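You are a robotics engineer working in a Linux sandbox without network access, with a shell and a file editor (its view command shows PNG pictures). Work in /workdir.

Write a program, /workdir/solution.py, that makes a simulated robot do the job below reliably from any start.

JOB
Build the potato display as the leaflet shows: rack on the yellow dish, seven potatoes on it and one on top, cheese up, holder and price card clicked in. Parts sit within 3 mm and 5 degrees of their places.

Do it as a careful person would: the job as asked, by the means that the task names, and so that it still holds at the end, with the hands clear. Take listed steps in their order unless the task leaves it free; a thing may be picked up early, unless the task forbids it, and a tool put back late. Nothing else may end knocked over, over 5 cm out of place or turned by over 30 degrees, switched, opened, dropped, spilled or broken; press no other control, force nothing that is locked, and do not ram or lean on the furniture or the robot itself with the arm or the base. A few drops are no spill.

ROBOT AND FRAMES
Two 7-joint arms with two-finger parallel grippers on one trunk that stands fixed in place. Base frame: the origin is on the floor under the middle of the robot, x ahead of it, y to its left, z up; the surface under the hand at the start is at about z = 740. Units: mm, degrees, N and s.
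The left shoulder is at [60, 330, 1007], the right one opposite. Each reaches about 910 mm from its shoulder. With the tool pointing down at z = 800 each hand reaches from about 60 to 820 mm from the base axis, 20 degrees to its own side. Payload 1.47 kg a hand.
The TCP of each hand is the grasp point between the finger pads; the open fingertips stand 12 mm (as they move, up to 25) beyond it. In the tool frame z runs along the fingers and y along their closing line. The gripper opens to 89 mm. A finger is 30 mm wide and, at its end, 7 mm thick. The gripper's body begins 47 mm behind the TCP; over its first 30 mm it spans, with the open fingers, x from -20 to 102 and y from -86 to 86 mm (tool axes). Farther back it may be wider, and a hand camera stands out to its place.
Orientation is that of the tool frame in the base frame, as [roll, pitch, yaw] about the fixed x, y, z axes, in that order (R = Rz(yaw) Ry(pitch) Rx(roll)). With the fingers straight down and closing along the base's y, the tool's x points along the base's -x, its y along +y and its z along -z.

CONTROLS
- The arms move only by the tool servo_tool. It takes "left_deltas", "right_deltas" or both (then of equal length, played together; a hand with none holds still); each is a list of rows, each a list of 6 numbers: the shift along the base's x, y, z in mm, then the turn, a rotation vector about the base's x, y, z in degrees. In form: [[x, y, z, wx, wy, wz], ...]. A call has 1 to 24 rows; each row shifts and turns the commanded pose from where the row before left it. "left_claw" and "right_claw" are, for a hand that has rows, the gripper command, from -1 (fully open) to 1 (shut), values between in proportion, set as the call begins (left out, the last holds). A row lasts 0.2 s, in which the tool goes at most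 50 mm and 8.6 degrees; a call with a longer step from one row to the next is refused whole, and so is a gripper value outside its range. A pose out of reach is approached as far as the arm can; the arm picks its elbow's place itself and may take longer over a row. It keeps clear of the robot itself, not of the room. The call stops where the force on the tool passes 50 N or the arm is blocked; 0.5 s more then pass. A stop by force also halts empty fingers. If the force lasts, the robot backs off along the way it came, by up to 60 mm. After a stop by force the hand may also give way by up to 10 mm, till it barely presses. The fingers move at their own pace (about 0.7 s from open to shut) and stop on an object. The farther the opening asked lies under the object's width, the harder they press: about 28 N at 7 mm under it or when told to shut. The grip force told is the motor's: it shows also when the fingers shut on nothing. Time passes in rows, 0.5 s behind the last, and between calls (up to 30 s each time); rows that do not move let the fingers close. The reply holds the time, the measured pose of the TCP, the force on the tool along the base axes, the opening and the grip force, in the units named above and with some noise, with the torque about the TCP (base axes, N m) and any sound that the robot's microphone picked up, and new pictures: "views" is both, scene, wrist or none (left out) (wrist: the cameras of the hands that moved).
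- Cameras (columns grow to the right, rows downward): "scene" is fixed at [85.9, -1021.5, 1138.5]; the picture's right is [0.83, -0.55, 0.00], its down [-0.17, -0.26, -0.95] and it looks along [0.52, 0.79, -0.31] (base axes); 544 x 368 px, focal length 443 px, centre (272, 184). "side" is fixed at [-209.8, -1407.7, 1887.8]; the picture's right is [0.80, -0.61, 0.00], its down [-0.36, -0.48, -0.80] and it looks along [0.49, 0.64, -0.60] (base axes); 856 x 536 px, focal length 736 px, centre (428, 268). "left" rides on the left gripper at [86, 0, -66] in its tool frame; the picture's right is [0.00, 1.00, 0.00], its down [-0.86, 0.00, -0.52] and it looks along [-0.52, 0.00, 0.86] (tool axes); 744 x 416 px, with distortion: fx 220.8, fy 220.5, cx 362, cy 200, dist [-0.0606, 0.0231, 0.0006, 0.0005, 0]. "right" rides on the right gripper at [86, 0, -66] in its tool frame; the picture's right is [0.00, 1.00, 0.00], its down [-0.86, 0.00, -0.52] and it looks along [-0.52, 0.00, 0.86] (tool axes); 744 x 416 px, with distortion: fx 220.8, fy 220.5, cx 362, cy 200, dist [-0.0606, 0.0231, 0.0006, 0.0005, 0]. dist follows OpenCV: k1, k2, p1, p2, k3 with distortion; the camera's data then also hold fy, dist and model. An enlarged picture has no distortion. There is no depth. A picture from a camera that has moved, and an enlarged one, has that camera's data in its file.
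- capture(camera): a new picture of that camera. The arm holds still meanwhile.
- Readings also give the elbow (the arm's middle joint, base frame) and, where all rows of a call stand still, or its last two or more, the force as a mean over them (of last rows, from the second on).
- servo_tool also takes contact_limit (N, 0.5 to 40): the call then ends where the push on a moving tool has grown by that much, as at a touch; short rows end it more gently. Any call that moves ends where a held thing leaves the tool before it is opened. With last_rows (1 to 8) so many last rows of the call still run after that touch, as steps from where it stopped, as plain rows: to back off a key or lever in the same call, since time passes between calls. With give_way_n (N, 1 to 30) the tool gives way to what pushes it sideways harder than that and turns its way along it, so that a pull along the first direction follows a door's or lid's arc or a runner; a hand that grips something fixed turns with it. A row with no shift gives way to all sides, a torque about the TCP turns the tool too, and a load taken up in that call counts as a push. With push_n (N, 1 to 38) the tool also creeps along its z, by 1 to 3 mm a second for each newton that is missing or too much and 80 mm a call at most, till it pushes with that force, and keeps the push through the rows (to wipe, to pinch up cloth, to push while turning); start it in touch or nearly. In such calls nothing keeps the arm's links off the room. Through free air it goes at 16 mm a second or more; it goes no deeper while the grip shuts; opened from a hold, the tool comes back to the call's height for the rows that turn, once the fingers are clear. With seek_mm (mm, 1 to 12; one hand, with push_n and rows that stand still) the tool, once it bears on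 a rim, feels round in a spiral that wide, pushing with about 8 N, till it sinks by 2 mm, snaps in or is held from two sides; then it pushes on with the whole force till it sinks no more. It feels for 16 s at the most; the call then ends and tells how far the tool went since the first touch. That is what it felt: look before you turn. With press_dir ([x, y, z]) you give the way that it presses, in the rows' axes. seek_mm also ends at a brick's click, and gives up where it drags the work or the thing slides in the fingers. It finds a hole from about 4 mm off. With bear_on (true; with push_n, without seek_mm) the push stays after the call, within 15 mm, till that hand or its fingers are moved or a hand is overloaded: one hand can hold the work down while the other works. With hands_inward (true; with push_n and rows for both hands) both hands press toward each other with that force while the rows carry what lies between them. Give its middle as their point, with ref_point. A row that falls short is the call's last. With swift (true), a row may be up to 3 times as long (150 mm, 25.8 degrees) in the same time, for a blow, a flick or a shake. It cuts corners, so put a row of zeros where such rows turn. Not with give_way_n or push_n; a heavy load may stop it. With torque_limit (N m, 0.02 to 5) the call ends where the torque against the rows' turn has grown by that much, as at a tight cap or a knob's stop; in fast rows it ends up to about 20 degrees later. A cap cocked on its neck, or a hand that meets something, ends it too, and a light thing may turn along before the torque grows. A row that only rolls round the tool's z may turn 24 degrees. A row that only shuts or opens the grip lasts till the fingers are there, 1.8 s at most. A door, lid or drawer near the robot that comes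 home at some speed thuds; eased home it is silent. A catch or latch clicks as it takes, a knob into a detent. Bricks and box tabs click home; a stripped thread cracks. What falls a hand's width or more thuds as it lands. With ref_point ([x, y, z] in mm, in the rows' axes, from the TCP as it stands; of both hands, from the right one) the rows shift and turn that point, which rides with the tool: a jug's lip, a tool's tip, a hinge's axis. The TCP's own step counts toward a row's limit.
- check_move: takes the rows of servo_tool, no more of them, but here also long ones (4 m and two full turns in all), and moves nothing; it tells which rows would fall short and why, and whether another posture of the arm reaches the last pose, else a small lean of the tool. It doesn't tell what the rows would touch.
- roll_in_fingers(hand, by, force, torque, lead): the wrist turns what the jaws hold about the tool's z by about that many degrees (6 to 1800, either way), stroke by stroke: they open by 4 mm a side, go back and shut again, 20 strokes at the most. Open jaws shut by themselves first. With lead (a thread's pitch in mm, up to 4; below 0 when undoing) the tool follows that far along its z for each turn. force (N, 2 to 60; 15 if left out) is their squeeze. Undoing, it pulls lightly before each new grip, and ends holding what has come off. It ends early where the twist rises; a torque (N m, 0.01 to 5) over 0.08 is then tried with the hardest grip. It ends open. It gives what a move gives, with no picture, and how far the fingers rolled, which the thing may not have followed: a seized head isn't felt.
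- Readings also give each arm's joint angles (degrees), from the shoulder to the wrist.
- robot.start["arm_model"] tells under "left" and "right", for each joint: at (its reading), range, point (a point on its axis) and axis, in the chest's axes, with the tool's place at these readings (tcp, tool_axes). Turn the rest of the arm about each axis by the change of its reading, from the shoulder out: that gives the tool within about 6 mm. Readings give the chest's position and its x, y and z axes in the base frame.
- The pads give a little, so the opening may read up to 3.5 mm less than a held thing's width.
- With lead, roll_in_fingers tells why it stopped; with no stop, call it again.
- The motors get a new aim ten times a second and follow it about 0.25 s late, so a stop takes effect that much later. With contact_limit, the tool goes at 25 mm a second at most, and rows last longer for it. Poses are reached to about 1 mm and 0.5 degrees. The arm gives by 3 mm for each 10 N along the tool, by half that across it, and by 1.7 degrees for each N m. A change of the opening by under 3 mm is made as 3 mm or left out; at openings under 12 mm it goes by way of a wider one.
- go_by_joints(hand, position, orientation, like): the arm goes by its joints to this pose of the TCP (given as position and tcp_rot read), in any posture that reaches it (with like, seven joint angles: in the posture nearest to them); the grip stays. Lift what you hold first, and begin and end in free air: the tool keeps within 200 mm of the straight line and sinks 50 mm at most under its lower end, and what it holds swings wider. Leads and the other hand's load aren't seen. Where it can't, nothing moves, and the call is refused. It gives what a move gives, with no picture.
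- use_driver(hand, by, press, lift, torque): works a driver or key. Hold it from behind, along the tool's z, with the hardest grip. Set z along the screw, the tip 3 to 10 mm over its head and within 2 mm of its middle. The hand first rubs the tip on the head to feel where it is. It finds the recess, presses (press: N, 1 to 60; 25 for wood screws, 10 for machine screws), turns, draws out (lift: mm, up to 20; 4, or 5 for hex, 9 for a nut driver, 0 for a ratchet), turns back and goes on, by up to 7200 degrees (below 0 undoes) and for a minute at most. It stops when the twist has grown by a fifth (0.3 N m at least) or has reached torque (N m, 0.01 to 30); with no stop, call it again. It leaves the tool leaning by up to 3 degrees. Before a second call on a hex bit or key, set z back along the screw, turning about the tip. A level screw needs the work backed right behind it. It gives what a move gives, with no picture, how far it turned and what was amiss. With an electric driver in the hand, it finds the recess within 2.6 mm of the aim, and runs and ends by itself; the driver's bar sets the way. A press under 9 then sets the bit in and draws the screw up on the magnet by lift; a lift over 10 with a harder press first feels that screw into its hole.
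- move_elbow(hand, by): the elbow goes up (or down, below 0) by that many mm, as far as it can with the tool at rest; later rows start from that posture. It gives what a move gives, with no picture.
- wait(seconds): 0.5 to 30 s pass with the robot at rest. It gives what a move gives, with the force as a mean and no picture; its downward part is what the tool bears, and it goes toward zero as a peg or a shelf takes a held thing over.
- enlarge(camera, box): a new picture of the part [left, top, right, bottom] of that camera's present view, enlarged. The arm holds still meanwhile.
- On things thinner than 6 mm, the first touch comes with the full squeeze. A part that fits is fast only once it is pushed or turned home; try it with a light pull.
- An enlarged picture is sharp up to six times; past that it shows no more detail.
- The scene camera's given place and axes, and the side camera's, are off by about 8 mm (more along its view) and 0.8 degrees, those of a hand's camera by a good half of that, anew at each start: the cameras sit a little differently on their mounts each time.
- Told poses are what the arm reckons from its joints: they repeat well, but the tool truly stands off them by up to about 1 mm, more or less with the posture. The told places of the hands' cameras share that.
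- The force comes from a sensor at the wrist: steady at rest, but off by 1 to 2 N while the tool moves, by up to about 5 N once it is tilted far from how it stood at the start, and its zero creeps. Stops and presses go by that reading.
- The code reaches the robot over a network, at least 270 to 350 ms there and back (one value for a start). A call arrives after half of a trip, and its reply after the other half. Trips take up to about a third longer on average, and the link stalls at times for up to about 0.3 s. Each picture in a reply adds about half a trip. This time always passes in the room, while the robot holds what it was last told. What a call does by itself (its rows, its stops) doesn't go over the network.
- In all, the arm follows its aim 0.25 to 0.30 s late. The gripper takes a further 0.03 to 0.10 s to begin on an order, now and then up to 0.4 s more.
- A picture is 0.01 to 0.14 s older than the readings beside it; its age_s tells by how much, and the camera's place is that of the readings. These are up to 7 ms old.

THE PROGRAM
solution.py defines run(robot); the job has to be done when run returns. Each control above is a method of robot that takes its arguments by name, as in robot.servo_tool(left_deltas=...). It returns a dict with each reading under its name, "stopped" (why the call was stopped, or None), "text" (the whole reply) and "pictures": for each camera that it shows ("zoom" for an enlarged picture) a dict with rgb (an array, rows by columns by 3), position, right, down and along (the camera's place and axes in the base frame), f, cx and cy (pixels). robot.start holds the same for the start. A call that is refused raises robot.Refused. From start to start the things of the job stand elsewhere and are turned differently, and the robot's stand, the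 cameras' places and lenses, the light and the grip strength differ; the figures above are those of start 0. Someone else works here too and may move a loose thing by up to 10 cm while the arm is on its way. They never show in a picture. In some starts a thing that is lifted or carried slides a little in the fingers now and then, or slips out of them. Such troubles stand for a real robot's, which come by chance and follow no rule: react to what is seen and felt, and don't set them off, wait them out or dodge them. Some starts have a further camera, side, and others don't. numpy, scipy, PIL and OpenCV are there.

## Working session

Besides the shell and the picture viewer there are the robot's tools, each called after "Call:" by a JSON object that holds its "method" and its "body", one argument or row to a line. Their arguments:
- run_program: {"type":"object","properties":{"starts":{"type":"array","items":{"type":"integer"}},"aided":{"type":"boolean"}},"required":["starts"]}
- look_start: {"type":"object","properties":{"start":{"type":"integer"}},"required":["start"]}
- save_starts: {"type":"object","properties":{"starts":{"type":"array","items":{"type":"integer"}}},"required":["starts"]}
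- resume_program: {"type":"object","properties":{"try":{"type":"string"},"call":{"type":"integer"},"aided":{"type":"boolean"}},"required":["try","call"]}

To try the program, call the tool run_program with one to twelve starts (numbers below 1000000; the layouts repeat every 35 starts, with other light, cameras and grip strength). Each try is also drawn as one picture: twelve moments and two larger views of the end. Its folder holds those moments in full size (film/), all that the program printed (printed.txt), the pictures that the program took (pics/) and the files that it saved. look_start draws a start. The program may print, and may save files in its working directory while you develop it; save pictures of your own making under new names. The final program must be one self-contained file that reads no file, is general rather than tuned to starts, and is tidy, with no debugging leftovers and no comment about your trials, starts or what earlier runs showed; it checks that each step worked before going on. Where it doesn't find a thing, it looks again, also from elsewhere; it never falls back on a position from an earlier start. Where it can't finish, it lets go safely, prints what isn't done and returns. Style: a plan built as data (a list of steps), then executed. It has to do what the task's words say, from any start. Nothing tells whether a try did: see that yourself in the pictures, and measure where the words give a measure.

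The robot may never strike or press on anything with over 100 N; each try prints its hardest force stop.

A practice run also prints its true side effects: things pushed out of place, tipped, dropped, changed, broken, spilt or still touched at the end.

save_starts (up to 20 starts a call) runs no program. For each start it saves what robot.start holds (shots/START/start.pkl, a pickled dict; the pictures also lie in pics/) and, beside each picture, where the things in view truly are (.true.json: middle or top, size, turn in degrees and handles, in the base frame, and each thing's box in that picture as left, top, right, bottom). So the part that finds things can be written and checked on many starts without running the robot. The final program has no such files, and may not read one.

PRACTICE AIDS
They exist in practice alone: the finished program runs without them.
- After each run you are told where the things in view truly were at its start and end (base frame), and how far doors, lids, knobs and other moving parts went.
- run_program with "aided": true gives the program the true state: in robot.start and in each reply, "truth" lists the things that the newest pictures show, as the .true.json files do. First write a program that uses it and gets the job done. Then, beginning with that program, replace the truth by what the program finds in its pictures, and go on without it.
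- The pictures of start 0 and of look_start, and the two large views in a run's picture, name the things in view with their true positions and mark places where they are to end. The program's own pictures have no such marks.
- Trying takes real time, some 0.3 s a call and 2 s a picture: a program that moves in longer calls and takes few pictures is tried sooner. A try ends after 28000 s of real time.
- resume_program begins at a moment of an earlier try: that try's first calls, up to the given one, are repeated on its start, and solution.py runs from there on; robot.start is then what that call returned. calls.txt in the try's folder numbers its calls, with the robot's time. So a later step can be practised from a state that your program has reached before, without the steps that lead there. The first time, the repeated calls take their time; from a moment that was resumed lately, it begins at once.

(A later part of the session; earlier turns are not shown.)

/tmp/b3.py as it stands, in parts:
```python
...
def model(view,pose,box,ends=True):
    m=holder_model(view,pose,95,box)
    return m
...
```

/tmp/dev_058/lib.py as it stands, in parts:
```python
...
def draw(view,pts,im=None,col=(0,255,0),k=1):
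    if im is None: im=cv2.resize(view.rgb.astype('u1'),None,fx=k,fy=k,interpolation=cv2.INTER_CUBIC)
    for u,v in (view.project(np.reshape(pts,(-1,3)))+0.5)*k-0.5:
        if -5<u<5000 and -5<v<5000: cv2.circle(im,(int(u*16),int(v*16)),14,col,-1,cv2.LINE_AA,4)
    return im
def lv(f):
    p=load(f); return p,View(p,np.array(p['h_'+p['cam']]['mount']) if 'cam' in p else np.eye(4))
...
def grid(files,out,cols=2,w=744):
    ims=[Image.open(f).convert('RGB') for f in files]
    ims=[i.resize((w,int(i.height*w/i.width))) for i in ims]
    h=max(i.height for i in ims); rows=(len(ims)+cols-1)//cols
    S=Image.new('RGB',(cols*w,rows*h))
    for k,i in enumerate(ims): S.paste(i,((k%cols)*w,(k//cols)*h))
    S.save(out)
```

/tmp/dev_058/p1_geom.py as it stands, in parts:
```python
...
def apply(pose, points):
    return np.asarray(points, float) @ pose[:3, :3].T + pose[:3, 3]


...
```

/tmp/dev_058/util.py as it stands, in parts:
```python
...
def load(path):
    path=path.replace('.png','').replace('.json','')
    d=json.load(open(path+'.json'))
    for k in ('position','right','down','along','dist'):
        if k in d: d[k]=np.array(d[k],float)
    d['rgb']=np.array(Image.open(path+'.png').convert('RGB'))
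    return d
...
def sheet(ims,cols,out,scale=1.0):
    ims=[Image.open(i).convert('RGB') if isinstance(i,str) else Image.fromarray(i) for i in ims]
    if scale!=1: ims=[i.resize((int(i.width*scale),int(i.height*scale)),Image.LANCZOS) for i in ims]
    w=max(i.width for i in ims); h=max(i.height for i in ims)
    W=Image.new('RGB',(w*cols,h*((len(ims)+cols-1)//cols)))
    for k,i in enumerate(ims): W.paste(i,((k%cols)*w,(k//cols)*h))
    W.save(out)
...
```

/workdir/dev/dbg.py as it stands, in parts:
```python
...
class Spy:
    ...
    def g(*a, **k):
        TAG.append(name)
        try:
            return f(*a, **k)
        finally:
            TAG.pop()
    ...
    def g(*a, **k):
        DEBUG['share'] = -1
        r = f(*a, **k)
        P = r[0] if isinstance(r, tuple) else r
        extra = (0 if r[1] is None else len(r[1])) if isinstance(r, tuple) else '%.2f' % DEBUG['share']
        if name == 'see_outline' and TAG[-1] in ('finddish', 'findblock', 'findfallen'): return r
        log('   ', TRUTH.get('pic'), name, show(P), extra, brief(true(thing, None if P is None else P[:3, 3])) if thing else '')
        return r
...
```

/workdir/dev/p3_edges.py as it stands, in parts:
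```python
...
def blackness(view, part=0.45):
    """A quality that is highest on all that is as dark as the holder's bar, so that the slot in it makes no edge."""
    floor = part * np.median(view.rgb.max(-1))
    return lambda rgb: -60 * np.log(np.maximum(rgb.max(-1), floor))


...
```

Call:
{"method": "run_program", "body": {
  "starts": [250,266,267,268,269,270,271,272,273,274,280,281],
  "aided": true
}}

```text
start 250: the program ran to its end; ended at 1149 s after 742 calls; force stops 0; side effects: none; picture: runs/059_start250/film.png
truly, at the start (base frame, mm): square yellow dish middle [607.0, -158.0, 776.0], turned -85.0 degrees; potato rack middle [537.0, -483.0, 765.0], turned 26.0 degrees; cheese potato middle [449.0, 87.0, 764.0], turned 177.0 degrees; cheese potato middle [457.0, 173.0, 764.0], turned 170.0 degrees; cheese potato middle [463.0, 255.0, 764.0], turned -5.0 degrees; cheese potato middle [546.0, 77.0, 764.0], turned 174.0 degrees; cheese potato middle [552.0, 160.0, 764.0], turned -10.0 degrees; cheese potato middle [563.0, 249.0, 764.0], turned 179.0 degrees; cheese potato middle [641.0, 65.0, 764.0], turned -2.0 degrees; cheese potato middle [652.0, 153.0, 764.0], turned 172.0 degrees; card holder middle [802.0, -420.0, 811.0], turned -65.0 degrees; cheese potato price card middle [850.0, -524.0, 781.0], turned -65.0 degrees; dark baking tray middle [553.0, 162.0, 746.0], turned -96.0 degrees; uncapped kale pouch middle [557.0, 400.0, 806.0], turned -87.0 degrees; uncapped kale pouch middle [627.0, 400.0, 806.0], turned -92.0 degrees; uncapped kale pouch middle [697.0, 400.0, 806.0], turned -89.0 degrees
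truly, at the end (base frame, mm): square yellow dish middle [607.0, -158.0, 776.0], turned -85.0 degrees; potato rack middle [607.0, -157.0, 820.0], turned -85.0 degrees; cheese potato middle [679.0, -198.0, 835.0], turned -85.0 degrees; cheese potato middle [612.0, -233.0, 835.0], turned -86.0 degrees; cheese potato middle [540.0, -210.0, 835.0], turned -85.0 degrees; cheese potato middle [671.0, -103.0, 835.0], turned -85.0 degrees; cheese potato middle [606.0, -155.0, 835.0], turned -85.0 degrees; cheese potato middle [605.0, -156.0, 874.0], turned -85.0 degrees; cheese potato middle [599.0, -79.0, 835.0], turned -85.0 degrees; cheese potato middle [531.0, -114.0, 835.0], turned -85.0 degrees; card holder middle [714.0, -148.0, 881.0], turned -85.0 degrees; cheese potato price card middle [714.0, -149.0, 969.0], turned -85.0 degrees; uncapped kale pouch middle [557.0, 400.0, 806.0], turned -87.0 degrees; uncapped carrot pouch middle [557.0, 520.0, 806.0], turned -93.0 degrees; uncapped kale pouch middle [627.0, 400.0, 806.0], turned -92.0 degrees; uncapped carrot pouch middle [627.0, 520.0, 806.0], turned -88.0 degrees
truly, parts that move: pizza box inner wall turns from 90 (shut) to 0 (open) degrees: 0 at the start, 0 to 0 on the way, 0 at the end; pizza box wall top turns from 90 (shut) to 0 (open) degrees: -0 at the start, -0 to -0 on the way, -0 at the end; pizza box left front ear turns from 90 (shut) to 0 (open) degrees: -0 at the start, -0 to -0 on the way, -0 at the end
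rack on the dish: the rack is not where it was
The potato display is built.

start 266: the program ran to its end; ended at 1139 s after 751 calls; force stops 0; side effects: none; picture: runs/059_start266/film.png
truly, at the start (base frame, mm): square yellow dish middle [617.0, -270.0, 776.0], turned -90.0 degrees; potato rack middle [481.0, -569.0, 765.0], turned 16.0 degrees; cheese potato middle [468.0, -59.0, 764.0], turned -172.0 degrees; cheese potato middle [461.0, 27.0, 764.0], turned -179.0 degrees; cheese potato middle [451.0, 109.0, 764.0], turned 6.0 degrees; cheese potato middle [566.0, -50.0, 764.0], turned -175.0 degrees; cheese potato middle [556.0, 32.0, 764.0], turned 1.0 degrees; cheese potato middle [551.0, 121.0, 764.0], turned -170.0 degrees; cheese potato middle [662.0, -45.0, 764.0], turned 9.0 degrees; cheese potato middle [656.0, 44.0, 764.0], turned -177.0 degrees; card holder middle [838.0, -422.0, 811.0], turned -61.0 degrees; cheese potato price card middle [895.0, -522.0, 781.0], turned -61.0 degrees; dark baking tray middle [557.0, 34.0, 746.0], turned -85.0 degrees; uncapped kale pouch middle [557.0, 300.0, 806.0], turned -87.0 degrees; uncapped kale pouch middle [627.0, 300.0, 806.0], turned -92.0 degrees; uncapped kale pouch middle [697.0, 300.0, 806.0], turned -89.0 degrees
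truly, at the end (base frame, mm): square yellow dish middle [617.0, -270.0, 776.0], turned -90.0 degrees; potato rack middle [617.0, -270.0, 820.0], turned -90.0 degrees; cheese potato middle [616.0, -269.0, 874.0], turned -90.0 degrees; cheese potato middle [547.0, -221.0, 835.0], turned -90.0 degrees; cheese potato middle [686.0, -222.0, 835.0], turned -90.0 degrees; cheese potato middle [686.0, -318.0, 835.0], turned -90.0 degrees; cheese potato middle [616.0, -347.0, 835.0], turned -90.0 degrees; cheese potato middle [617.0, -192.0, 835.0], turned -90.0 degrees; cheese potato middle [615.0, -269.0, 835.0], turned -90.0 degrees; cheese potato middle [546.0, -317.0, 835.0], turned -91.0 degrees; card holder middle [726.0, -271.0, 881.0], turned -90.0 degrees; cheese potato price card middle [726.0, -270.0, 969.0], turned -90.0 degrees; uncapped carrot pouch middle [557.0, 420.0, 806.0], turned -93.0 degrees; uncapped kale pouch middle [557.0, 300.0, 806.0], turned -87.0 degrees; uncapped carrot pouch middle [627.0, 420.0, 806.0], turned -88.0 degrees; uncapped kale pouch middle [627.0, 300.0, 806.0], turned -92.0 degrees
truly, parts that move: pizza box inner wall turns from 90 (shut) to 0 (open) degrees: 0 at the start, 0 to 0 on the way, 0 at the end; pizza box left front ear turns from 90 (shut) to 0 (open) degrees: -0 at the start, -0 to -0 on the way, -0 at the end; pizza box wall top turns from 90 (shut) to 0 (open) degrees: -0 at the start, -0 to -0 on the way, -0 at the end
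back right potato on the rack: the potato is not where it was
The potato display is built.

start 267: the program ran to its end; ended at 1193 s after 784 calls; force stops 0; side effects: none; picture: runs/059_start267/film.png
truly, at the start (base frame, mm): square yellow dish middle [615.0, -180.0, 776.0], turned 6.0 degrees; potato rack middle [583.0, -516.0, 765.0], turned -109.0 degrees; cheese potato middle [524.0, 65.0, 764.0], turned -173.0 degrees; cheese potato middle [518.0, 150.0, 764.0], turned 180.0 degrees; cheese potato middle [511.0, 233.0, 764.0], turned 5.0 degrees; cheese potato middle [622.0, 71.0, 764.0], turned -176.0 degrees; cheese potato middle [614.0, 154.0, 764.0], turned 0.0 degrees; cheese potato middle [610.0, 243.0, 764.0], turned -171.0 degrees; cheese potato middle [718.0, 75.0, 764.0], turned 8.0 degrees; cheese potato middle [714.0, 164.0, 764.0], turned -178.0 degrees; card holder middle [812.0, -412.0, 811.0], turned -103.0 degrees; cheese potato price card middle [787.0, -525.0, 781.0], turned -103.0 degrees; dark baking tray middle [615.0, 155.0, 746.0], turned -86.0 degrees; uncapped kale pouch middle [557.0, 400.0, 806.0], turned -87.0 degrees; uncapped kale pouch middle [627.0, 400.0, 806.0], turned -92.0 degrees; uncapped kale pouch middle [697.0, 400.0, 806.0], turned -89.0 degrees
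truly, at the end (base frame, mm): square yellow dish middle [615.0, -180.0, 776.0], turned 6.0 degrees; potato rack middle [615.0, -179.0, 820.0], turned -84.0 degrees; cheese potato middle [688.0, -219.0, 835.0], turned -84.0 degrees; cheese potato middle [679.0, -122.0, 835.0], turned -84.0 degrees; cheese potato middle [614.0, -179.0, 835.0], turned -84.0 degrees; cheese potato middle [623.0, -255.0, 835.0], turned -84.0 degrees; cheese potato middle [605.0, -103.0, 835.0], turned -84.0 degrees; cheese potato middle [539.0, -138.0, 835.0], turned -84.0 degrees; cheese potato middle [549.0, -234.0, 835.0], turned -84.0 degrees; cheese potato middle [614.0, -178.0, 874.0], turned -84.0 degrees; card holder middle [723.0, -167.0, 881.0], turned -83.0 degrees; cheese potato price card middle [724.0, -167.0, 969.0], turned -84.0 degrees; uncapped kale pouch middle [557.0, 400.0, 806.0], turned -87.0 degrees; uncapped carrot pouch middle [557.0, 520.0, 806.0], turned -93.0 degrees; uncapped kale pouch middle [627.0, 400.0, 806.0], turned -92.0 degrees; uncapped carrot pouch middle [627.0, 520.0, 806.0], turned -88.0 degrees
truly, parts that move: pizza box inner wall turns from 90 (shut) to 0 (open) degrees: 0 at the start, 0 to 0 on the way, 0 at the end; pizza box wall top turns from 90 (shut) to 0 (open) degrees: -0 at the start, -0 to -0 on the way, -0 at the end; pizza box left front ear turns from 90 (shut) to 0 (open) degrees: -0 at the start, -0 to -0 on the way, -0 at the end; pizza box front wall turns from 90 (shut) to 0 (open) degrees: -0 at the start, -0 to -0 on the way, -0 at the end
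potato on top: the left hand was stopped
The potato display is built.

start 268: the program ran to its end; ended at 1112 s after 745 calls; force stops 0; side effects: none; picture: runs/059_start268/film.png
truly, at the start (base frame, mm): square yellow dish middle [481.0, -173.0, 776.0], turned -92.0 degrees; potato rack middle [681.0, -500.0, 765.0], turned -2.0 degrees; cheese potato middle [488.0, 118.0, 764.0], turned 177.0 degrees; cheese potato middle [496.0, 203.0, 764.0], turned 170.0 degrees; cheese potato middle [502.0, 286.0, 764.0], turned -5.0 degrees; cheese potato middle [585.0, 108.0, 764.0], turned 174.0 degrees; cheese potato middle [591.0, 191.0, 764.0], turned -10.0 degrees; cheese potato middle [602.0, 279.0, 764.0], turned 179.0 degrees; cheese potato middle [680.0, 95.0, 764.0], turned -2.0 degrees; cheese potato middle [691.0, 184.0, 764.0], turned 172.0 degrees; card holder middle [874.0, -283.0, 811.0], turned -96.0 degrees; cheese potato price card middle [863.0, -397.0, 781.0], turned -96.0 degrees; uncapped kale pouch middle [607.0, 450.0, 806.0], turned -87.0 degrees; dark baking tray middle [592.0, 192.0, 746.0], turned -96.0 degrees; uncapped kale pouch middle [677.0, 450.0, 806.0], turned -92.0 degrees; uncapped carrot pouch middle [607.0, 570.0, 806.0], turned -93.0 degrees
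truly, at the end (base frame, mm): square yellow dish middle [481.0, -173.0, 776.0], turned -92.0 degrees; potato rack middle [480.0, -173.0, 820.0], turned -91.0 degrees; cheese potato middle [547.0, -222.0, 835.0], turned -91.0 degrees; cheese potato middle [477.0, -249.0, 835.0], turned -91.0 degrees; cheese potato middle [408.0, -218.0, 835.0], turned -92.0 degrees; cheese potato middle [548.0, -125.0, 835.0], turned -91.0 degrees; cheese potato middle [479.0, -172.0, 835.0], turned -92.0 degrees; cheese potato middle [410.0, -122.0, 835.0], turned -92.0 degrees; cheese potato middle [481.0, -95.0, 835.0], turned -91.0 degrees; cheese potato middle [478.0, -172.0, 874.0], turned -91.0 degrees; card holder middle [588.0, -176.0, 881.0], turned -91.0 degrees; cheese potato price card middle [589.0, -176.0, 969.0], turned -92.0 degrees; uncapped kale pouch middle [607.0, 450.0, 806.0], turned -87.0 degrees; uncapped carrot pouch middle [607.0, 570.0, 806.0], turned -93.0 degrees; uncapped kale pouch middle [677.0, 450.0, 806.0], turned -92.0 degrees; uncapped carrot pouch middle [677.0, 570.0, 806.0], turned -88.0 degrees
truly, parts that move: pizza box inner wall turns from 90 (shut) to 0 (open) degrees: 0 at the start, 0 to 0 on the way, 0 at the end; pizza box left front ear turns from 90 (shut) to 0 (open) degrees: -0 at the start, -0 to -0 on the way, -0 at the end; pizza box wall top turns from 90 (shut) to 0 (open) degrees: -0 at the start, -0 to -0 on the way, -0 at the end; pizza box front wall turns from 90 (shut) to 0 (open) degrees: -0 at the start, -0 to -0 on the way, -0 at the end
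The potato display is built.

start 269: the program ran to its end; ended at 1461 s after 975 calls; force stops 0; side effects: none; picture: runs/059_start269/film.png
truly, at the start (base frame, mm): square yellow dish middle [522.0, -178.0, 776.0], turned 93.0 degrees; potato rack middle [651.0, -485.0, 765.0], turned -15.0 degrees; cheese potato middle [533.0, 114.0, 764.0], turned 177.0 degrees; cheese potato middle [543.0, 199.0, 764.0], turned 170.0 degrees; cheese potato middle [549.0, 282.0, 764.0], turned -5.0 degrees; cheese potato middle [631.0, 103.0, 764.0], turned 174.0 degrees; cheese potato middle [637.0, 186.0, 764.0], turned -10.0 degrees; cheese potato middle [649.0, 274.0, 764.0], turned 179.0 degrees; cheese potato middle [726.0, 90.0, 764.0], turned -2.0 degrees; cheese potato middle [737.0, 178.0, 764.0], turned 172.0 degrees; card holder middle [931.0, -235.0, 811.0], turned -121.0 degrees; cheese potato price card middle [873.0, -334.0, 781.0], turned -121.0 degrees; uncapped kale pouch middle [607.0, 450.0, 806.0], turned -87.0 degrees; dark baking tray middle [639.0, 187.0, 746.0], turned -96.0 degrees; uncapped kale pouch middle [677.0, 450.0, 806.0], turned -92.0 degrees; uncapped carrot pouch middle [607.0, 570.0, 806.0], turned -93.0 degrees
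truly, at the end (base frame, mm): square yellow dish middle [522.0, -178.0, 776.0], turned 93.0 degrees; potato rack middle [522.0, -178.0, 820.0], turned -87.0 degrees; cheese potato middle [592.0, -221.0, 835.0], turned -87.0 degrees; cheese potato middle [520.0, -178.0, 874.0], turned -88.0 degrees; cheese potato middle [524.0, -255.0, 835.0], turned -87.0 degrees; cheese potato middle [587.0, -125.0, 835.0], turned -87.0 degrees; cheese potato middle [448.0, -132.0, 835.0], turned -87.0 degrees; cheese potato middle [516.0, -99.0, 835.0], turned -87.0 degrees; cheese potato middle [520.0, -178.0, 835.0], turned -87.0 degrees; cheese potato middle [453.0, -228.0, 835.0], turned -87.0 degrees; card holder middle [630.0, -172.0, 881.0], turned -87.0 degrees; cheese potato price card middle [631.0, -173.0, 969.0], turned -87.0 degrees; uncapped kale pouch middle [607.0, 450.0, 806.0], turned -87.0 degrees; uncapped carrot pouch middle [607.0, 570.0, 806.0], turned -93.0 degrees; uncapped kale pouch middle [677.0, 450.0, 806.0], turned -92.0 degrees; uncapped carrot pouch middle [677.0, 570.0, 806.0], turned -88.0 degrees
truly, parts that move: pizza box inner wall turns from 90 (shut) to 0 (open) degrees: 0 at the start, 0 to 0 on the way, 0 at the end; pizza box wall top turns from 90 (shut) to 0 (open) degrees: -0 at the start, -0 to -0 on the way, -0 at the end; pizza box left front ear turns from 90 (shut) to 0 (open) degrees: -0 at the start, -0 to -0 on the way, -0 at the end; pizza box front wall turns from 90 (shut) to 0 (open) degrees: -0 at the start, -0 to -0 on the way, -0 at the end
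right potato on the rack: the right hand was stopped
right potato on the rack: the right hand was stopped
The potato display is built.

start 270: the program ran to its end; ended at 1092 s after 733 calls; force stops 0; side effects: none; picture: runs/059_start270/film.png
truly, at the start (base frame, mm): square yellow dish middle [590.0, -182.0, 776.0], turned -89.0 degrees; potato rack middle [569.0, -488.0, 765.0], turned 93.0 degrees; cheese potato middle [457.0, 48.0, 764.0], turned -174.0 degrees; cheese potato middle [453.0, 134.0, 764.0], turned 179.0 degrees; cheese potato middle [446.0, 217.0, 764.0], turned 4.0 degrees; cheese potato middle [555.0, 54.0, 764.0], turned -177.0 degrees; cheese potato middle [548.0, 136.0, 764.0], turned -1.0 degrees; cheese potato middle [546.0, 226.0, 764.0], turned -172.0 degrees; cheese potato middle [651.0, 56.0, 764.0], turned 7.0 degrees; cheese potato middle [648.0, 145.0, 764.0], turned -179.0 degrees; card holder middle [842.0, -408.0, 811.0], turned -83.0 degrees; cheese potato price card middle [856.0, -522.0, 781.0], turned -83.0 degrees; dark baking tray middle [550.0, 138.0, 746.0], turned -87.0 degrees; uncapped kale pouch middle [557.0, 400.0, 806.0], turned -87.0 degrees; uncapped kale pouch middle [627.0, 400.0, 806.0], turned -92.0 degrees; uncapped carrot pouch middle [557.0, 520.0, 806.0], turned -93.0 degrees
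truly, at the end (base frame, mm): square yellow dish middle [590.0, -181.0, 776.0], turned -89.0 degrees; potato rack middle [590.0, -181.0, 820.0], turned -89.0 degrees; cheese potato middle [659.0, -228.0, 835.0], turned -89.0 degrees; cheese potato middle [657.0, -131.0, 835.0], turned -89.0 degrees; cheese potato middle [588.0, -181.0, 835.0], turned -89.0 degrees; cheese potato middle [589.0, -257.0, 835.0], turned -89.0 degrees; cheese potato middle [587.0, -104.0, 835.0], turned -89.0 degrees; cheese potato middle [518.0, -134.0, 835.0], turned -89.0 degrees; cheese potato middle [519.0, -231.0, 835.0], turned -89.0 degrees; cheese potato middle [587.0, -180.0, 874.0], turned -89.0 degrees; card holder middle [698.0, -179.0, 881.0], turned -89.0 degrees; cheese potato price card middle [698.0, -178.0, 969.0], turned -89.0 degrees; uncapped kale pouch middle [557.0, 400.0, 806.0], turned -87.0 degrees; uncapped carrot pouch middle [557.0, 520.0, 806.0], turned -93.0 degrees; uncapped kale pouch middle [627.0, 400.0, 806.0], turned -92.0 degrees; uncapped carrot pouch middle [627.0, 520.0, 806.0], turned -88.0 degrees
truly, parts that move: pizza box inner wall turns from 90 (shut) to 0 (open) degrees: 0 at the start, 0 to 0 on the way, 0 at the end; pizza box wall top turns from 90 (shut) to 0 (open) degrees: -0 at the start, -0 to -0 on the way, -0 at the end; pizza box left front ear turns from 90 (shut) to 0 (open) degrees: -0 at the start, -0 to -0 on the way, -0 at the end; pizza box front wall turns from 90 (shut) to 0 (open) degrees: -0 at the start, -0 to -0 on the way, -0 at the end
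The potato display is built.

start 271: the program ran to its end; ended at 1293 s after 835 calls; force stops 0; side effects: none; picture: runs/059_start271/film.png
truly, at the start (base frame, mm): square yellow dish middle [656.0, -66.0, 776.0], turned -80.0 degrees; potato rack middle [598.0, -410.0, 765.0], turned -26.0 degrees; cheese potato middle [488.0, 178.0, 764.0], turned -179.0 degrees; cheese potato middle [491.0, 264.0, 764.0], turned 174.0 degrees; cheese potato middle [492.0, 346.0, 764.0], turned -1.0 degrees; cheese potato middle [586.0, 174.0, 764.0], turned 178.0 degrees; cheese potato middle [587.0, 257.0, 764.0], turned -6.0 degrees; cheese potato middle [592.0, 346.0, 764.0], turned -177.0 degrees; cheese potato middle [681.0, 167.0, 764.0], turned 2.0 degrees; cheese potato middle [687.0, 256.0, 764.0], turned 176.0 degrees; card holder middle [879.0, -319.0, 811.0], turned -63.0 degrees; cheese potato price card middle [932.0, -421.0, 781.0], turned -63.0 degrees; dark baking tray middle [588.0, 258.0, 746.0], turned -92.0 degrees; uncapped kale pouch middle [607.0, 500.0, 806.0], turned -87.0 degrees; uncapped kale pouch middle [677.0, 500.0, 806.0], turned -92.0 degrees; uncapped kale pouch middle [747.0, 500.0, 806.0], turned -89.0 degrees
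truly, at the end (base frame, mm): square yellow dish middle [655.0, -66.0, 776.0], turned -79.0 degrees; potato rack middle [655.0, -66.0, 820.0], turned -80.0 degrees; cheese potato middle [731.0, -100.0, 835.0], turned -80.0 degrees; cheese potato middle [667.0, -140.0, 835.0], turned -80.0 degrees; cheese potato middle [594.0, -126.0, 835.0], turned -80.0 degrees; cheese potato middle [713.0, -5.0, 835.0], turned -80.0 degrees; cheese potato middle [654.0, -65.0, 835.0], turned -79.0 degrees; cheese potato middle [653.0, -65.0, 874.0], turned -80.0 degrees; cheese potato middle [639.0, 11.0, 835.0], turned -79.0 degrees; cheese potato middle [575.0, -30.0, 835.0], turned -80.0 degrees; card holder middle [761.0, -44.0, 881.0], turned -79.0 degrees; cheese potato price card middle [760.0, -40.0, 969.0], turned -79.0 degrees; uncapped kale pouch middle [607.0, 500.0, 806.0], turned -87.0 degrees; dark baking tray middle [588.0, 258.0, 746.0], turned -92.0 degrees; uncapped kale pouch middle [677.0, 500.0, 806.0], turned -92.0 degrees; uncapped carrot pouch middle [607.0, 620.0, 806.0], turned -93.0 degrees
truly, parts that move: pizza box inner wall turns from 90 (shut) to 0 (open) degrees: 0 at the start, 0 to 0 on the way, 0 at the end; pizza box wall top turns from 90 (shut) to 0 (open) degrees: -0 at the start, -0 to -0 on the way, -0 at the end; pizza box front wall turns from 90 (shut) to 0 (open) degrees: -0 at the start, -0 to -0 on the way, -0 at the end; pizza box left front ear turns from 90 (shut) to 0 (open) degrees: -0 at the start, -0 to -0 on the way, -0 at the end
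The potato display is built.

start 272: the program ran to its end; ended at 1278 s after 784 calls; force stops 0; side effects: none; picture: runs/059_start272/film.png
truly, at the start (base frame, mm): square yellow dish middle [593.0, -155.0, 776.0], turned -173.0 degrees; potato rack middle [618.0, -452.0, 765.0], turned -2.0 degrees; cheese potato middle [497.0, 94.0, 764.0], turned -176.0 degrees; cheese potato middle [496.0, 180.0, 764.0], turned 177.0 degrees; cheese potato middle [493.0, 262.0, 764.0], turned 2.0 degrees; cheese potato middle [596.0, 95.0, 764.0], turned -179.0 degrees; cheese potato middle [592.0, 178.0, 764.0], turned -3.0 degrees; cheese potato middle [593.0, 267.0, 764.0], turned -174.0 degrees; cheese potato middle [692.0, 94.0, 764.0], turned 5.0 degrees; cheese potato middle [692.0, 183.0, 764.0], turned 179.0 degrees; card holder middle [863.0, -281.0, 811.0], turned -64.0 degrees; cheese potato price card middle [915.0, -384.0, 781.0], turned -64.0 degrees; dark baking tray middle [593.0, 180.0, 746.0], turned -89.0 degrees; uncapped kale pouch middle [557.0, 450.0, 806.0], turned -87.0 degrees; uncapped kale pouch middle [627.0, 450.0, 806.0], turned -92.0 degrees
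truly, at the end (base frame, mm): square yellow dish middle [593.0, -155.0, 776.0], turned -173.0 degrees; potato rack middle [593.0, -155.0, 820.0], turned -83.0 degrees; cheese potato middle [516.0, -114.0, 835.0], turned -83.0 degrees; cheese potato middle [591.0, -153.0, 874.0], turned -82.0 degrees; cheese potato middle [667.0, -193.0, 835.0], turned -83.0 degrees; cheese potato middle [601.0, -230.0, 835.0], turned -82.0 degrees; cheese potato middle [655.0, -98.0, 835.0], turned -83.0 degrees; cheese potato middle [580.0, -77.0, 835.0], turned -83.0 degrees; cheese potato middle [591.0, -155.0, 835.0], turned -82.0 degrees; cheese potato middle [528.0, -210.0, 835.0], turned -83.0 degrees; card holder middle [700.0, -140.0, 881.0], turned -82.0 degrees; cheese potato price card middle [700.0, -140.0, 969.0], turned -82.0 degrees; uncapped kale pouch middle [557.0, 450.0, 806.0], turned -87.0 degrees; uncapped carrot pouch middle [557.0, 570.0, 806.0], turned -93.0 degrees; uncapped kale pouch middle [627.0, 450.0, 806.0], turned -92.0 degrees; uncapped carrot pouch middle [627.0, 570.0, 806.0], turned -88.0 degrees
truly, parts that move: pizza box inner wall turns from 90 (shut) to 0 (open) degrees: 0 at the start, 0 to 0 on the way, 0 at the end; pizza box wall top turns from 90 (shut) to 0 (open) degrees: -0 at the start, -0 to -0 on the way, -0 at the end; pizza box front wall turns from 90 (shut) to 0 (open) degrees: -0 at the start, -0 to -0 on the way, -0 at the end; pizza box left front ear turns from 90 (shut) to 0 (open) degrees: -0 at the start, -0 to -0 on the way, -0 at the end
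The potato display is built.

start 273: the program ran to its end; ended at 1137 s after 721 calls; force stops 0; side effects: none; picture: runs/059_start273/film.png
truly, at the start (base frame, mm): square yellow dish middle [590.0, -205.0, 776.0], turned -96.0 degrees; potato rack middle [559.0, -541.0, 765.0], turned 147.0 degrees; cheese potato middle [511.0, 65.0, 764.0], turned -180.0 degrees; cheese potato middle [515.0, 150.0, 764.0], turned 173.0 degrees; cheese potato middle [516.0, 233.0, 764.0], turned -2.0 degrees; cheese potato middle [609.0, 60.0, 764.0], turned 177.0 degrees; cheese potato middle [610.0, 143.0, 764.0], turned -7.0 degrees; cheese potato middle [616.0, 232.0, 764.0], turned -178.0 degrees; cheese potato middle [705.0, 53.0, 764.0], turned 1.0 degrees; cheese potato middle [710.0, 142.0, 764.0], turned 175.0 degrees; card holder middle [849.0, -325.0, 811.0], turned -66.0 degrees; cheese potato price card middle [896.0, -430.0, 781.0], turned -66.0 degrees; dark baking tray middle [611.0, 145.0, 746.0], turned -93.0 degrees; uncapped kale pouch middle [557.0, 400.0, 806.0], turned -87.0 degrees; uncapped kale pouch middle [627.0, 400.0, 806.0], turned -92.0 degrees; uncapped kale pouch middle [697.0, 400.0, 806.0], turned -89.0 degrees
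truly, at the end (base frame, mm): square yellow dish middle [590.0, -205.0, 776.0], turned -96.0 degrees; potato rack middle [590.0, -204.0, 820.0], turned -97.0 degrees; cheese potato middle [653.0, -258.0, 835.0], turned -97.0 degrees; cheese potato middle [664.0, -162.0, 835.0], turned -96.0 degrees; cheese potato middle [598.0, -125.0, 835.0], turned -96.0 degrees; cheese potato middle [580.0, -279.0, 835.0], turned -97.0 degrees; cheese potato middle [589.0, -203.0, 835.0], turned -97.0 degrees; cheese potato middle [525.0, -147.0, 835.0], turned -97.0 degrees; cheese potato middle [514.0, -243.0, 835.0], turned -97.0 degrees; cheese potato middle [589.0, -202.0, 874.0], turned -96.0 degrees; card holder middle [698.0, -216.0, 881.0], turned -97.0 degrees; cheese potato price card middle [699.0, -216.0, 969.0], turned -97.0 degrees; uncapped kale pouch middle [557.0, 400.0, 806.0], turned -87.0 degrees; uncapped carrot pouch middle [557.0, 520.0, 806.0], turned -93.0 degrees; uncapped kale pouch middle [627.0, 400.0, 806.0], turned -92.0 degrees; uncapped carrot pouch middle [627.0, 520.0, 806.0], turned -88.0 degrees
truly, parts that move: pizza box inner wall turns from 90 (shut) to 0 (open) degrees: 0 at the start, 0 to 0 on the way, 0 at the end; pizza box wall top turns from 90 (shut) to 0 (open) degrees: -0 at the start, -0 to -0 on the way, -0 at the end; pizza box front wall turns from 90 (shut) to 0 (open) degrees: -0 at the start, -0 to -0 on the way, -0 at the end; pizza box left front ear turns from 90 (shut) to 0 (open) degrees: -0 at the start, -0 to -0 on the way, -0 at the end
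The potato display is built.

start 274: the program ran to its end; ended at 1218 s after 826 calls; force stops 0; side effects: none; picture: runs/059_start274/film.png
truly, at the start (base frame, mm): square yellow dish middle [680.0, -114.0, 776.0], turned -89.0 degrees; potato rack middle [649.0, -442.0, 765.0], turned -135.0 degrees; cheese potato middle [510.0, 103.0, 764.0], turned -173.0 degrees; cheese potato middle [504.0, 189.0, 764.0], turned -180.0 degrees; cheese potato middle [496.0, 271.0, 764.0], turned 5.0 degrees; cheese potato middle [608.0, 110.0, 764.0], turned -176.0 degrees; cheese potato middle [599.0, 193.0, 764.0], turned 0.0 degrees; cheese potato middle [595.0, 282.0, 764.0], turned -171.0 degrees; cheese potato middle [704.0, 114.0, 764.0], turned 8.0 degrees; cheese potato middle [699.0, 203.0, 764.0], turned -178.0 degrees; card holder middle [878.0, -300.0, 811.0], turned -70.0 degrees; cheese potato price card middle [918.0, -407.0, 781.0], turned -70.0 degrees; dark baking tray middle [600.0, 194.0, 746.0], turned -86.0 degrees; uncapped kale pouch middle [607.0, 450.0, 806.0], turned -87.0 degrees
truly, at the end (base frame, mm): square yellow dish middle [679.0, -114.0, 776.0], turned -89.0 degrees; potato rack middle [680.0, -114.0, 820.0], turned -89.0 degrees; cheese potato middle [749.0, -160.0, 835.0], turned -90.0 degrees; cheese potato middle [747.0, -63.0, 835.0], turned -90.0 degrees; cheese potato middle [678.0, -113.0, 835.0], turned -89.0 degrees; cheese potato middle [680.0, -190.0, 835.0], turned -89.0 degrees; cheese potato middle [677.0, -36.0, 835.0], turned -89.0 degrees; cheese potato middle [608.0, -67.0, 835.0], turned -89.0 degrees; cheese potato middle [609.0, -163.0, 835.0], turned -90.0 degrees; cheese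 potato middle [678.0, -113.0, 874.0], turned -89.0 degrees; card holder middle [788.0, -112.0, 881.0], turned -89.0 degrees; cheese potato price card middle [788.0, -112.0, 969.0], turned -89.0 degrees; uncapped kale pouch middle [607.0, 450.0, 806.0], turned -87.0 degrees; uncapped carrot pouch middle [607.0, 570.0, 806.0], turned -93.0 degrees; uncapped kale pouch middle [677.0, 450.0, 806.0], turned -92.0 degrees; uncapped carrot pouch middle [677.0, 570.0, 806.0], turned -88.0 degrees
truly, parts that move: pizza box inner wall turns from 90 (shut) to 0 (open) degrees: 0 at the start, 0 to 0 on the way, 0 at the end; pizza box wall top turns from 90 (shut) to 0 (open) degrees: -0 at the start, -0 to -0 on the way, -0 at the end; pizza box front wall turns from 90 (shut) to 0 (open) degrees: -0 at the start, -0 to -0 on the way, -0 at the end; pizza box left front ear turns from 90 (shut) to 0 (open) degrees: -0 at the start, -0 to -0 on the way, -0 at the end
left potato on the rack: the left hand was stopped
The potato display is built.

start 280: the program ran to its end; ended at 1137 s after 740 calls; force stops 0; side effects: none; picture: runs/059_start280/film.png
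truly, at the start (base frame, mm): square yellow dish middle [575.0, -186.0, 776.0], turned -93.0 degrees; potato rack middle [471.0, -529.0, 765.0], turned -11.0 degrees; cheese potato middle [476.0, 61.0, 764.0], turned -179.0 degrees; cheese potato middle [479.0, 146.0, 764.0], turned 174.0 degrees; cheese potato middle [480.0, 229.0, 764.0], turned -1.0 degrees; cheese potato middle [574.0, 57.0, 764.0], turned 178.0 degrees; cheese potato middle [575.0, 140.0, 764.0], turned -6.0 degrees; cheese potato middle [580.0, 229.0, 764.0], turned -177.0 degrees; cheese potato middle [670.0, 50.0, 764.0], turned 2.0 degrees; cheese potato middle [675.0, 139.0, 764.0], turned 176.0 degrees; card holder middle [769.0, -467.0, 811.0], turned -55.0 degrees; cheese potato price card middle [836.0, -561.0, 781.0], turned -55.0 degrees; uncapped kale pouch middle [557.0, 400.0, 806.0], turned -87.0 degrees; dark baking tray middle [576.0, 141.0, 746.0], turned -92.0 degrees; uncapped kale pouch middle [627.0, 400.0, 806.0], turned -92.0 degrees; uncapped kale pouch middle [697.0, 400.0, 806.0], turned -89.0 degrees
truly, at the end (base frame, mm): square yellow dish middle [575.0, -186.0, 776.0], turned -93.0 degrees; potato rack middle [574.0, -186.0, 820.0], turned -93.0 degrees; cheese potato middle [640.0, -237.0, 835.0], turned -93.0 degrees; cheese potato middle [646.0, -141.0, 835.0], turned -93.0 degrees; cheese potato middle [577.0, -108.0, 835.0], turned -93.0 degrees; cheese potato middle [568.0, -262.0, 835.0], turned -93.0 degrees; cheese potato middle [573.0, -185.0, 835.0], turned -93.0 degrees; cheese potato middle [506.0, -134.0, 835.0], turned -93.0 degrees; cheese potato middle [500.0, -230.0, 835.0], turned -93.0 degrees; cheese potato middle [572.0, -185.0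, 874.0], turned -93.0 degrees; card holder middle [683.0, -192.0, 881.0], turned -93.0 degrees; cheese potato price card middle [683.0, -192.0, 969.0], turned -92.0 degrees; uncapped kale pouch middle [557.0, 400.0, 806.0], turned -87.0 degrees; uncapped carrot pouch middle [557.0, 520.0, 806.0], turned -93.0 degrees; uncapped kale pouch middle [627.0, 400.0, 806.0], turned -92.0 degrees; uncapped carrot pouch middle [627.0, 520.0, 806.0], turned -88.0 degrees
truly, parts that move: pizza box inner wall turns from 90 (shut) to 0 (open) degrees: 0 at the start, 0 to 0 on the way, 0 at the end; pizza box wall top turns from 90 (shut) to 0 (open) degrees: -0 at the start, -0 to -0 on the way, -0 at the end; pizza box right front ear turns from 90 (shut) to 0 (open) degrees: -0 at the start, -0 to -0 on the way, -0 at the end; pizza box left front ear turns from 90 (shut) to 0 (open) degrees: -0 at the start, -0 to -0 on the way, -0 at the end
The potato display is built.

start 281: the program ran to its end; ended at 1145 s after 780 calls; force stops 0; side effects: none; picture: runs/059_start281/film.png
truly, at the start (base frame, mm): square yellow dish middle [597.0, -164.0, 776.0], turned -87.0 degrees; potato rack middle [484.0, -495.0, 765.0], turned 53.0 degrees; cheese potato middle [528.0, 66.0, 764.0], turned -176.0 degrees; cheese potato middle [528.0, 152.0, 764.0], turned 177.0 degrees; cheese potato middle [525.0, 235.0, 764.0], turned 2.0 degrees; cheese potato middle [626.0, 67.0, 764.0], turned -179.0 degrees; cheese potato middle [623.0, 150.0, 764.0], turned -3.0 degrees; cheese potato middle [625.0, 239.0, 764.0], turned -174.0 degrees; cheese potato middle [723.0, 65.0, 764.0], turned 5.0 degrees; cheese potato middle [724.0, 154.0, 764.0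], turned 179.0 degrees; card holder middle [818.0, -361.0, 811.0], turned -66.0 degrees; cheese potato price card middle [866.0, -465.0, 781.0], turned -66.0 degrees; uncapped kale pouch middle [557.0, 400.0, 806.0], turned -87.0 degrees; uncapped kale pouch middle [627.0, 400.0, 806.0], turned -92.0 degrees; uncapped kale pouch middle [697.0, 400.0, 806.0], turned -89.0 degrees; uncapped carrot pouch middle [557.0, 520.0, 806.0], turned -93.0 degrees
truly, at the end (base frame, mm): square yellow dish middle [597.0, -164.0, 776.0], turned -87.0 degrees; potato rack middle [597.0, -163.0, 820.0], turned -87.0 degrees; cheese potato middle [667.0, -206.0, 835.0], turned -87.0 degrees; cheese potato middle [663.0, -110.0, 835.0], turned -87.0 degrees; cheese potato middle [595.0, -163.0, 835.0], turned -87.0 degrees; cheese potato middle [599.0, -238.0, 835.0], turned -87.0 degrees; cheese potato middle [591.0, -85.0, 835.0], turned -87.0 degrees; cheese potato middle [524.0, -117.0, 835.0], turned -87.0 degrees; cheese potato middle [528.0, -214.0, 835.0], turned -88.0 degrees; cheese potato middle [595.0, -161.0, 874.0], turned -87.0 degrees; card holder middle [705.0, -157.0, 881.0], turned -87.0 degrees; cheese potato price card middle [705.0, -157.0, 969.0], turned -88.0 degrees; uncapped kale pouch middle [557.0, 400.0, 806.0], turned -87.0 degrees; uncapped carrot pouch middle [557.0, 520.0, 806.0], turned -93.0 degrees; uncapped kale pouch middle [627.0, 400.0, 806.0], turned -92.0 degrees; uncapped carrot pouch middle [627.0, 520.0, 806.0], turned -88.0 degrees
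front right potato on the rack: the potato is not where it was
The potato display is built.
```

```bash
cd /workdir/dev; sed -n '/ACT holder clicked/,$p' ../runs/059_start271/log.txt | cut -c1-200; f=$(ls ../runs/059_start271/*cardsits*.json | tail -1); ./py -c "
from lib import *
p=load('$f'); print([t for t in p['truth'] if 'card' in t['name']]); grid(['$f'[:-4]+'png'],'/tmp/g.png',1,744)"
```

```text
ACT holder clicked in #687 1049s R [-35, -5, 32, 124, 8, 31, -8] [90, -317, 1303]
    122_finddish_rz see_dish (597.5 -76.7 811.0 yaw -79.6 tilt 0.0) 0.85 T(598 -77 776 yaw -80 tilt 0)
    122_finddish_rz see_rack (598.1 -76.6 814.9 yaw -79.7 tilt 0.5) 0.82 T(598 -77 820 yaw -80 tilt 0)
    123_findblock_rz see_block (771.1 -382.4 768.0 yaw -106.1 tilt 0.0) 0.87 T(771 -382 754 yaw -106 tilt 0)
    123_findblock_rz see_outline (787.5 -326.0 746.0 yaw -109.0 tilt 0.0) 0.88 
    124_takeholder_rw see_outline (787.0 -326.1 746.0 yaw -108.8 tilt 0.0) 0.79 
    126_lineupholder_rz see_outline (680.9 -110.8 873.5 yaw -79.6 tilt 0.7) 0.76 
    in hand holder [-0.2, -1.1, -0.1, -0.1, 0.4, 0.0]
    127_lineupholder_rw see_rack (598.0 -76.6 814.9 yaw -79.7 tilt 0.5) 0.87 T(598 -77 820 yaw -80 tilt 0)
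    127_lineupholder_rw see_outline (703.5 -57.6 845.4 yaw -80.0 tilt 0.3) 0.70 
    ! #718 clickin 1100s r [697.4, -58.4, 901.3] [-2.6, -1.7, 7.6] 12.0 [-2, 34, 31, 96, -47, 30, 46] heard: snap
    128_finddish_rz see_dish (597.4 -76.7 810.7 yaw -79.6 tilt 0.0) 0.87 T(598 -77 776 yaw -80 tilt 0)
    128_finddish_rz see_rack (598.0 -76.6 814.5 yaw -79.7 tilt 0.6) 0.82 T(598 -77 820 yaw -80 tilt 0)
    129_holdersits_rz see_outline (705.1 -57.0 815.3 yaw -79.4 tilt 0.0) 1.00 
    OFF holdersits [-0.1, 1.4, 0.9, 0.0, 0.0, 0.3] True
DONE holder clicked in #728 1114s
ACT price card clicked in #728 1114s R [-5, 23, 41, 91, -30, 57, 45] [213, -310, 1262]
    130_findblock_rz see_block (771.1 -381.5 768.0 yaw -106.1 tilt 0.0) 0.92 T(771 -382 754 yaw -106 tilt 0)
    130_findblock_rz see_outline (754.5 -436.9 746.0 yaw -106.2 tilt 0.0) 1.00 
    131_takecard_rw see_outline (772.1 -381.1 768.0 yaw -105.5 tilt 0.0) 0.69 
    132_lineupcard_lz see_outline (703.8 -50.0 816.8 yaw -79.4 tilt 0.4) 0.79 
    132_lineupcard_lz see_outline (704.7 -58.2 966.1 yaw -79.2 tilt 0.4) 0.93 
    in hand card [9.3, -0.0, -0.1, 0.0, 0.1, -0.0]
    133_lineupcard_lz see_outline (703.7 -49.8 816.8 yaw -79.4 tilt 0.4) 0.78 
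    133_lineupcard_lz see_outline (703.3 -48.1 963.2 yaw -79.7 tilt 0.5) 0.88 
    in hand card [-0.4, 0.0, 0.2, 0.0, -0.1, -0.0]
    134_lineupcard_lz see_outline (703.8 -50.0 816.9 yaw -79.4 tilt 0.4) 0.78 
    134_lineupcard_lz see_outline (703.5 -49.3 963.0 yaw -79.7 tilt 0.5) 0.87 
    in hand card [0.0, 0.0, -0.3, -0.0, 0.1, -0.0]
    ! #774 clickin 1185s r [702.6, -47.3, 1016.9] [-0.9, 0.7, 0.5] 2.0 [-9, 55, 37, 51, 27, 78, -92] stopped in row 19 (right hand): the force on the tool changed by as much as was asked; the commande
    135_lineupcard_lz see_outline (705.2 -57.5 816.9 yaw -79.4 tilt 1.9) 0.89 
    135_lineupcard_lz see_outline (703.3 -48.7 956.7 yaw -79.1 tilt 0.3) 0.89 
    in hand card [-4.9, -0.1, 0.2, 0.0, 2.1, -0.0]
    136_lineupcard_lz see_outline (705.2 -57.5 816.9 yaw -79.4 tilt 1.9) 0.89 
    136_lineupcard_lz see_outline (704.4 -53.3 961.5 yaw -79.1 tilt 2.1) 0.96 
    in hand card [0.7, -0.0, -0.1, 0.0, -0.1, -0.0]
    ! #794 clickin 1212s r [703.9, -49.8, 1007.4] [-1.5, -0.2, 8.0] 2.0 [-8, 54, 36, 52, 25, 78, -92] heard: snap
    137_cardsits_lz see_outline (705.2 -57.7 817.1 yaw -79.4 tilt 2.2) 0.90 
    137_cardsits_lz see_outline (704.4 -53.3 935.8 yaw -79.4 tilt 2.5) 0.83 
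    OFF cardsits [0.1, -0.0, -0.2, 0.0, -0.3, 0.0] True
DONE price card clicked in #799 1219s
    138_findblock_rz see_block (770.8 -381.8 768.0 yaw -106.2 tilt 0.0) 0.92 T(770 -382 754 yaw -106 tilt 0)
ACT block back in its place #805 1233s R [-31, -6, 28, 122, 8, 34, -7] [84, -315, 1303]
    139_findblock_rz see_block (907.4 -367.6 768.0 yaw -62.5 tilt 0.0) 0.89 T(906 -367 754 yaw -63 tilt 0)
DONE block back in its place #814 1256s
    140_finddish_rz see_dish (597.3 -76.5 811.0 yaw -79.6 tilt 0.0) 0.85 T(598 -77 776 yaw -80 tilt 0)
ACT dish back in its place #817 1261s R [-26, 18, 64, 95, -23, 70, 42] [181, -337, 1279]
    141_finddish_rz see_dish (655.1 -65.5 810.7 yaw -79.4 tilt 0.0) 0.89 T(655 -66 776 yaw -79 tilt 0)
DONE dish back in its place #826 1279s
ACT hands clear #826 1279s R [-30, 18, 69, 100, -32, 60, 48] [177, -342, 1280]
DONE hands clear #835 1293s
real 598 s
[{'name': 'card holder', 'centre': [704.0, -55.0, 881.0], 'size': [97.0, 9.0, 131.0], 'yaw': -80.0, 'tilt': 2, 'foot_top_z': [813.0, 948.0]}, {'name': 'cheese potato price card', 'centre': [704.0, -51.0, 969.0], 'size': [90.0, 2.0, 70.0], 'yaw': -79.0, 'tilt': 2, 'foot_top_z': [933.0, 1006.0]}]
```

View /tmp/g.png

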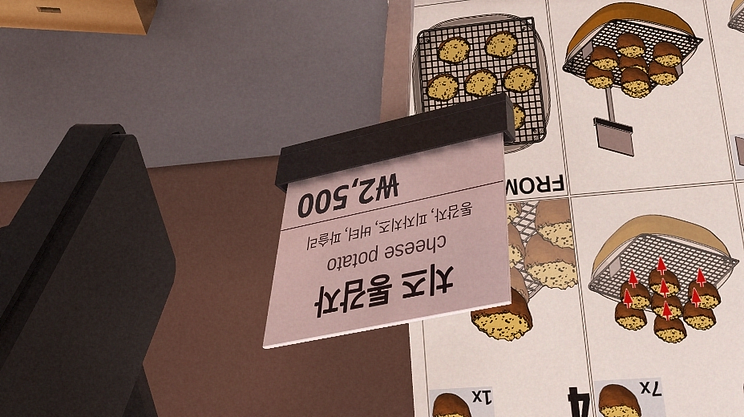

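```bash
cd /workdir/dev; cat > replay.py <<'E'
from lib import *
import lib, pickle, functools
def records(run):
    with open(run+'/seen.pkl','rb') as f:
        while True:
            try: yield pickle.load(f)
            except EOFError: return
def build(x,run,alter=None,views=None):
    views={} if views is None else views
    if isinstance(x,tuple) and len(x)==2 and isinstance(x[0],str):
        if x[0]=='VIEW':
            p,v=lv(f'{run}/{x[1]}'); v.pic=x[1]; v.p=p
            if alter: v.rgb=alter(v.rgb)
            views['last']=v; return v
        if x[0]=='FUNC': return lib.blackness(views['last']) if x[1]=='blackness' else getattr(lib,x[1])
        if x[0]=='POSES': return list(x[1].astype(float))
    if isinstance(x,list): return [build(y,run,alter,views) for y in x]
    if isinstance(x,tuple): return tuple(build(y,run,alter,views) for y in x)
    return x
def picname(x):
    if isinstance(x,tuple) and len(x)==2 and isinstance(x[0],str): return x[1] if x[0]=='VIEW' else None
    if isinstance(x,(list,tuple)):
        for y in x:
            n=picname(y)
            if n: return n
SH=[0]; _f=lib.fit_outline
def ff(*a):
    r=_f(*a); SH[0]=r[1]; return r
lib.fit_outline=ff
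def six(M): return np.r_[M[:3,3],Rotation.from_matrix(M[:3,:3]).as_rotvec(degrees=True)]
E
cat > /tmp/b1.py <<'E'
from replay import *
run='../runs/059_start271'; ims=[]
for name,tag,a,k,r in records(run):
    if tag=='lineupcard' and name=='see_outline' and picname(a)[:3] in ('132','135'):
        A=build(a,run); v,model,q=A[0][0]
        im=draw(v,apply(A[1][len(A[1])//2],model[:,:3]),None,(0,255,255),2); im=draw(v,apply(r,model[:,:3]),im,(0,255,0),2)
        ims.append(im[60:620,440:1200])
sheet(ims,2,'/tmp/g.png')
E
./py /tmp/b1.py
```

```text
(no output)
```

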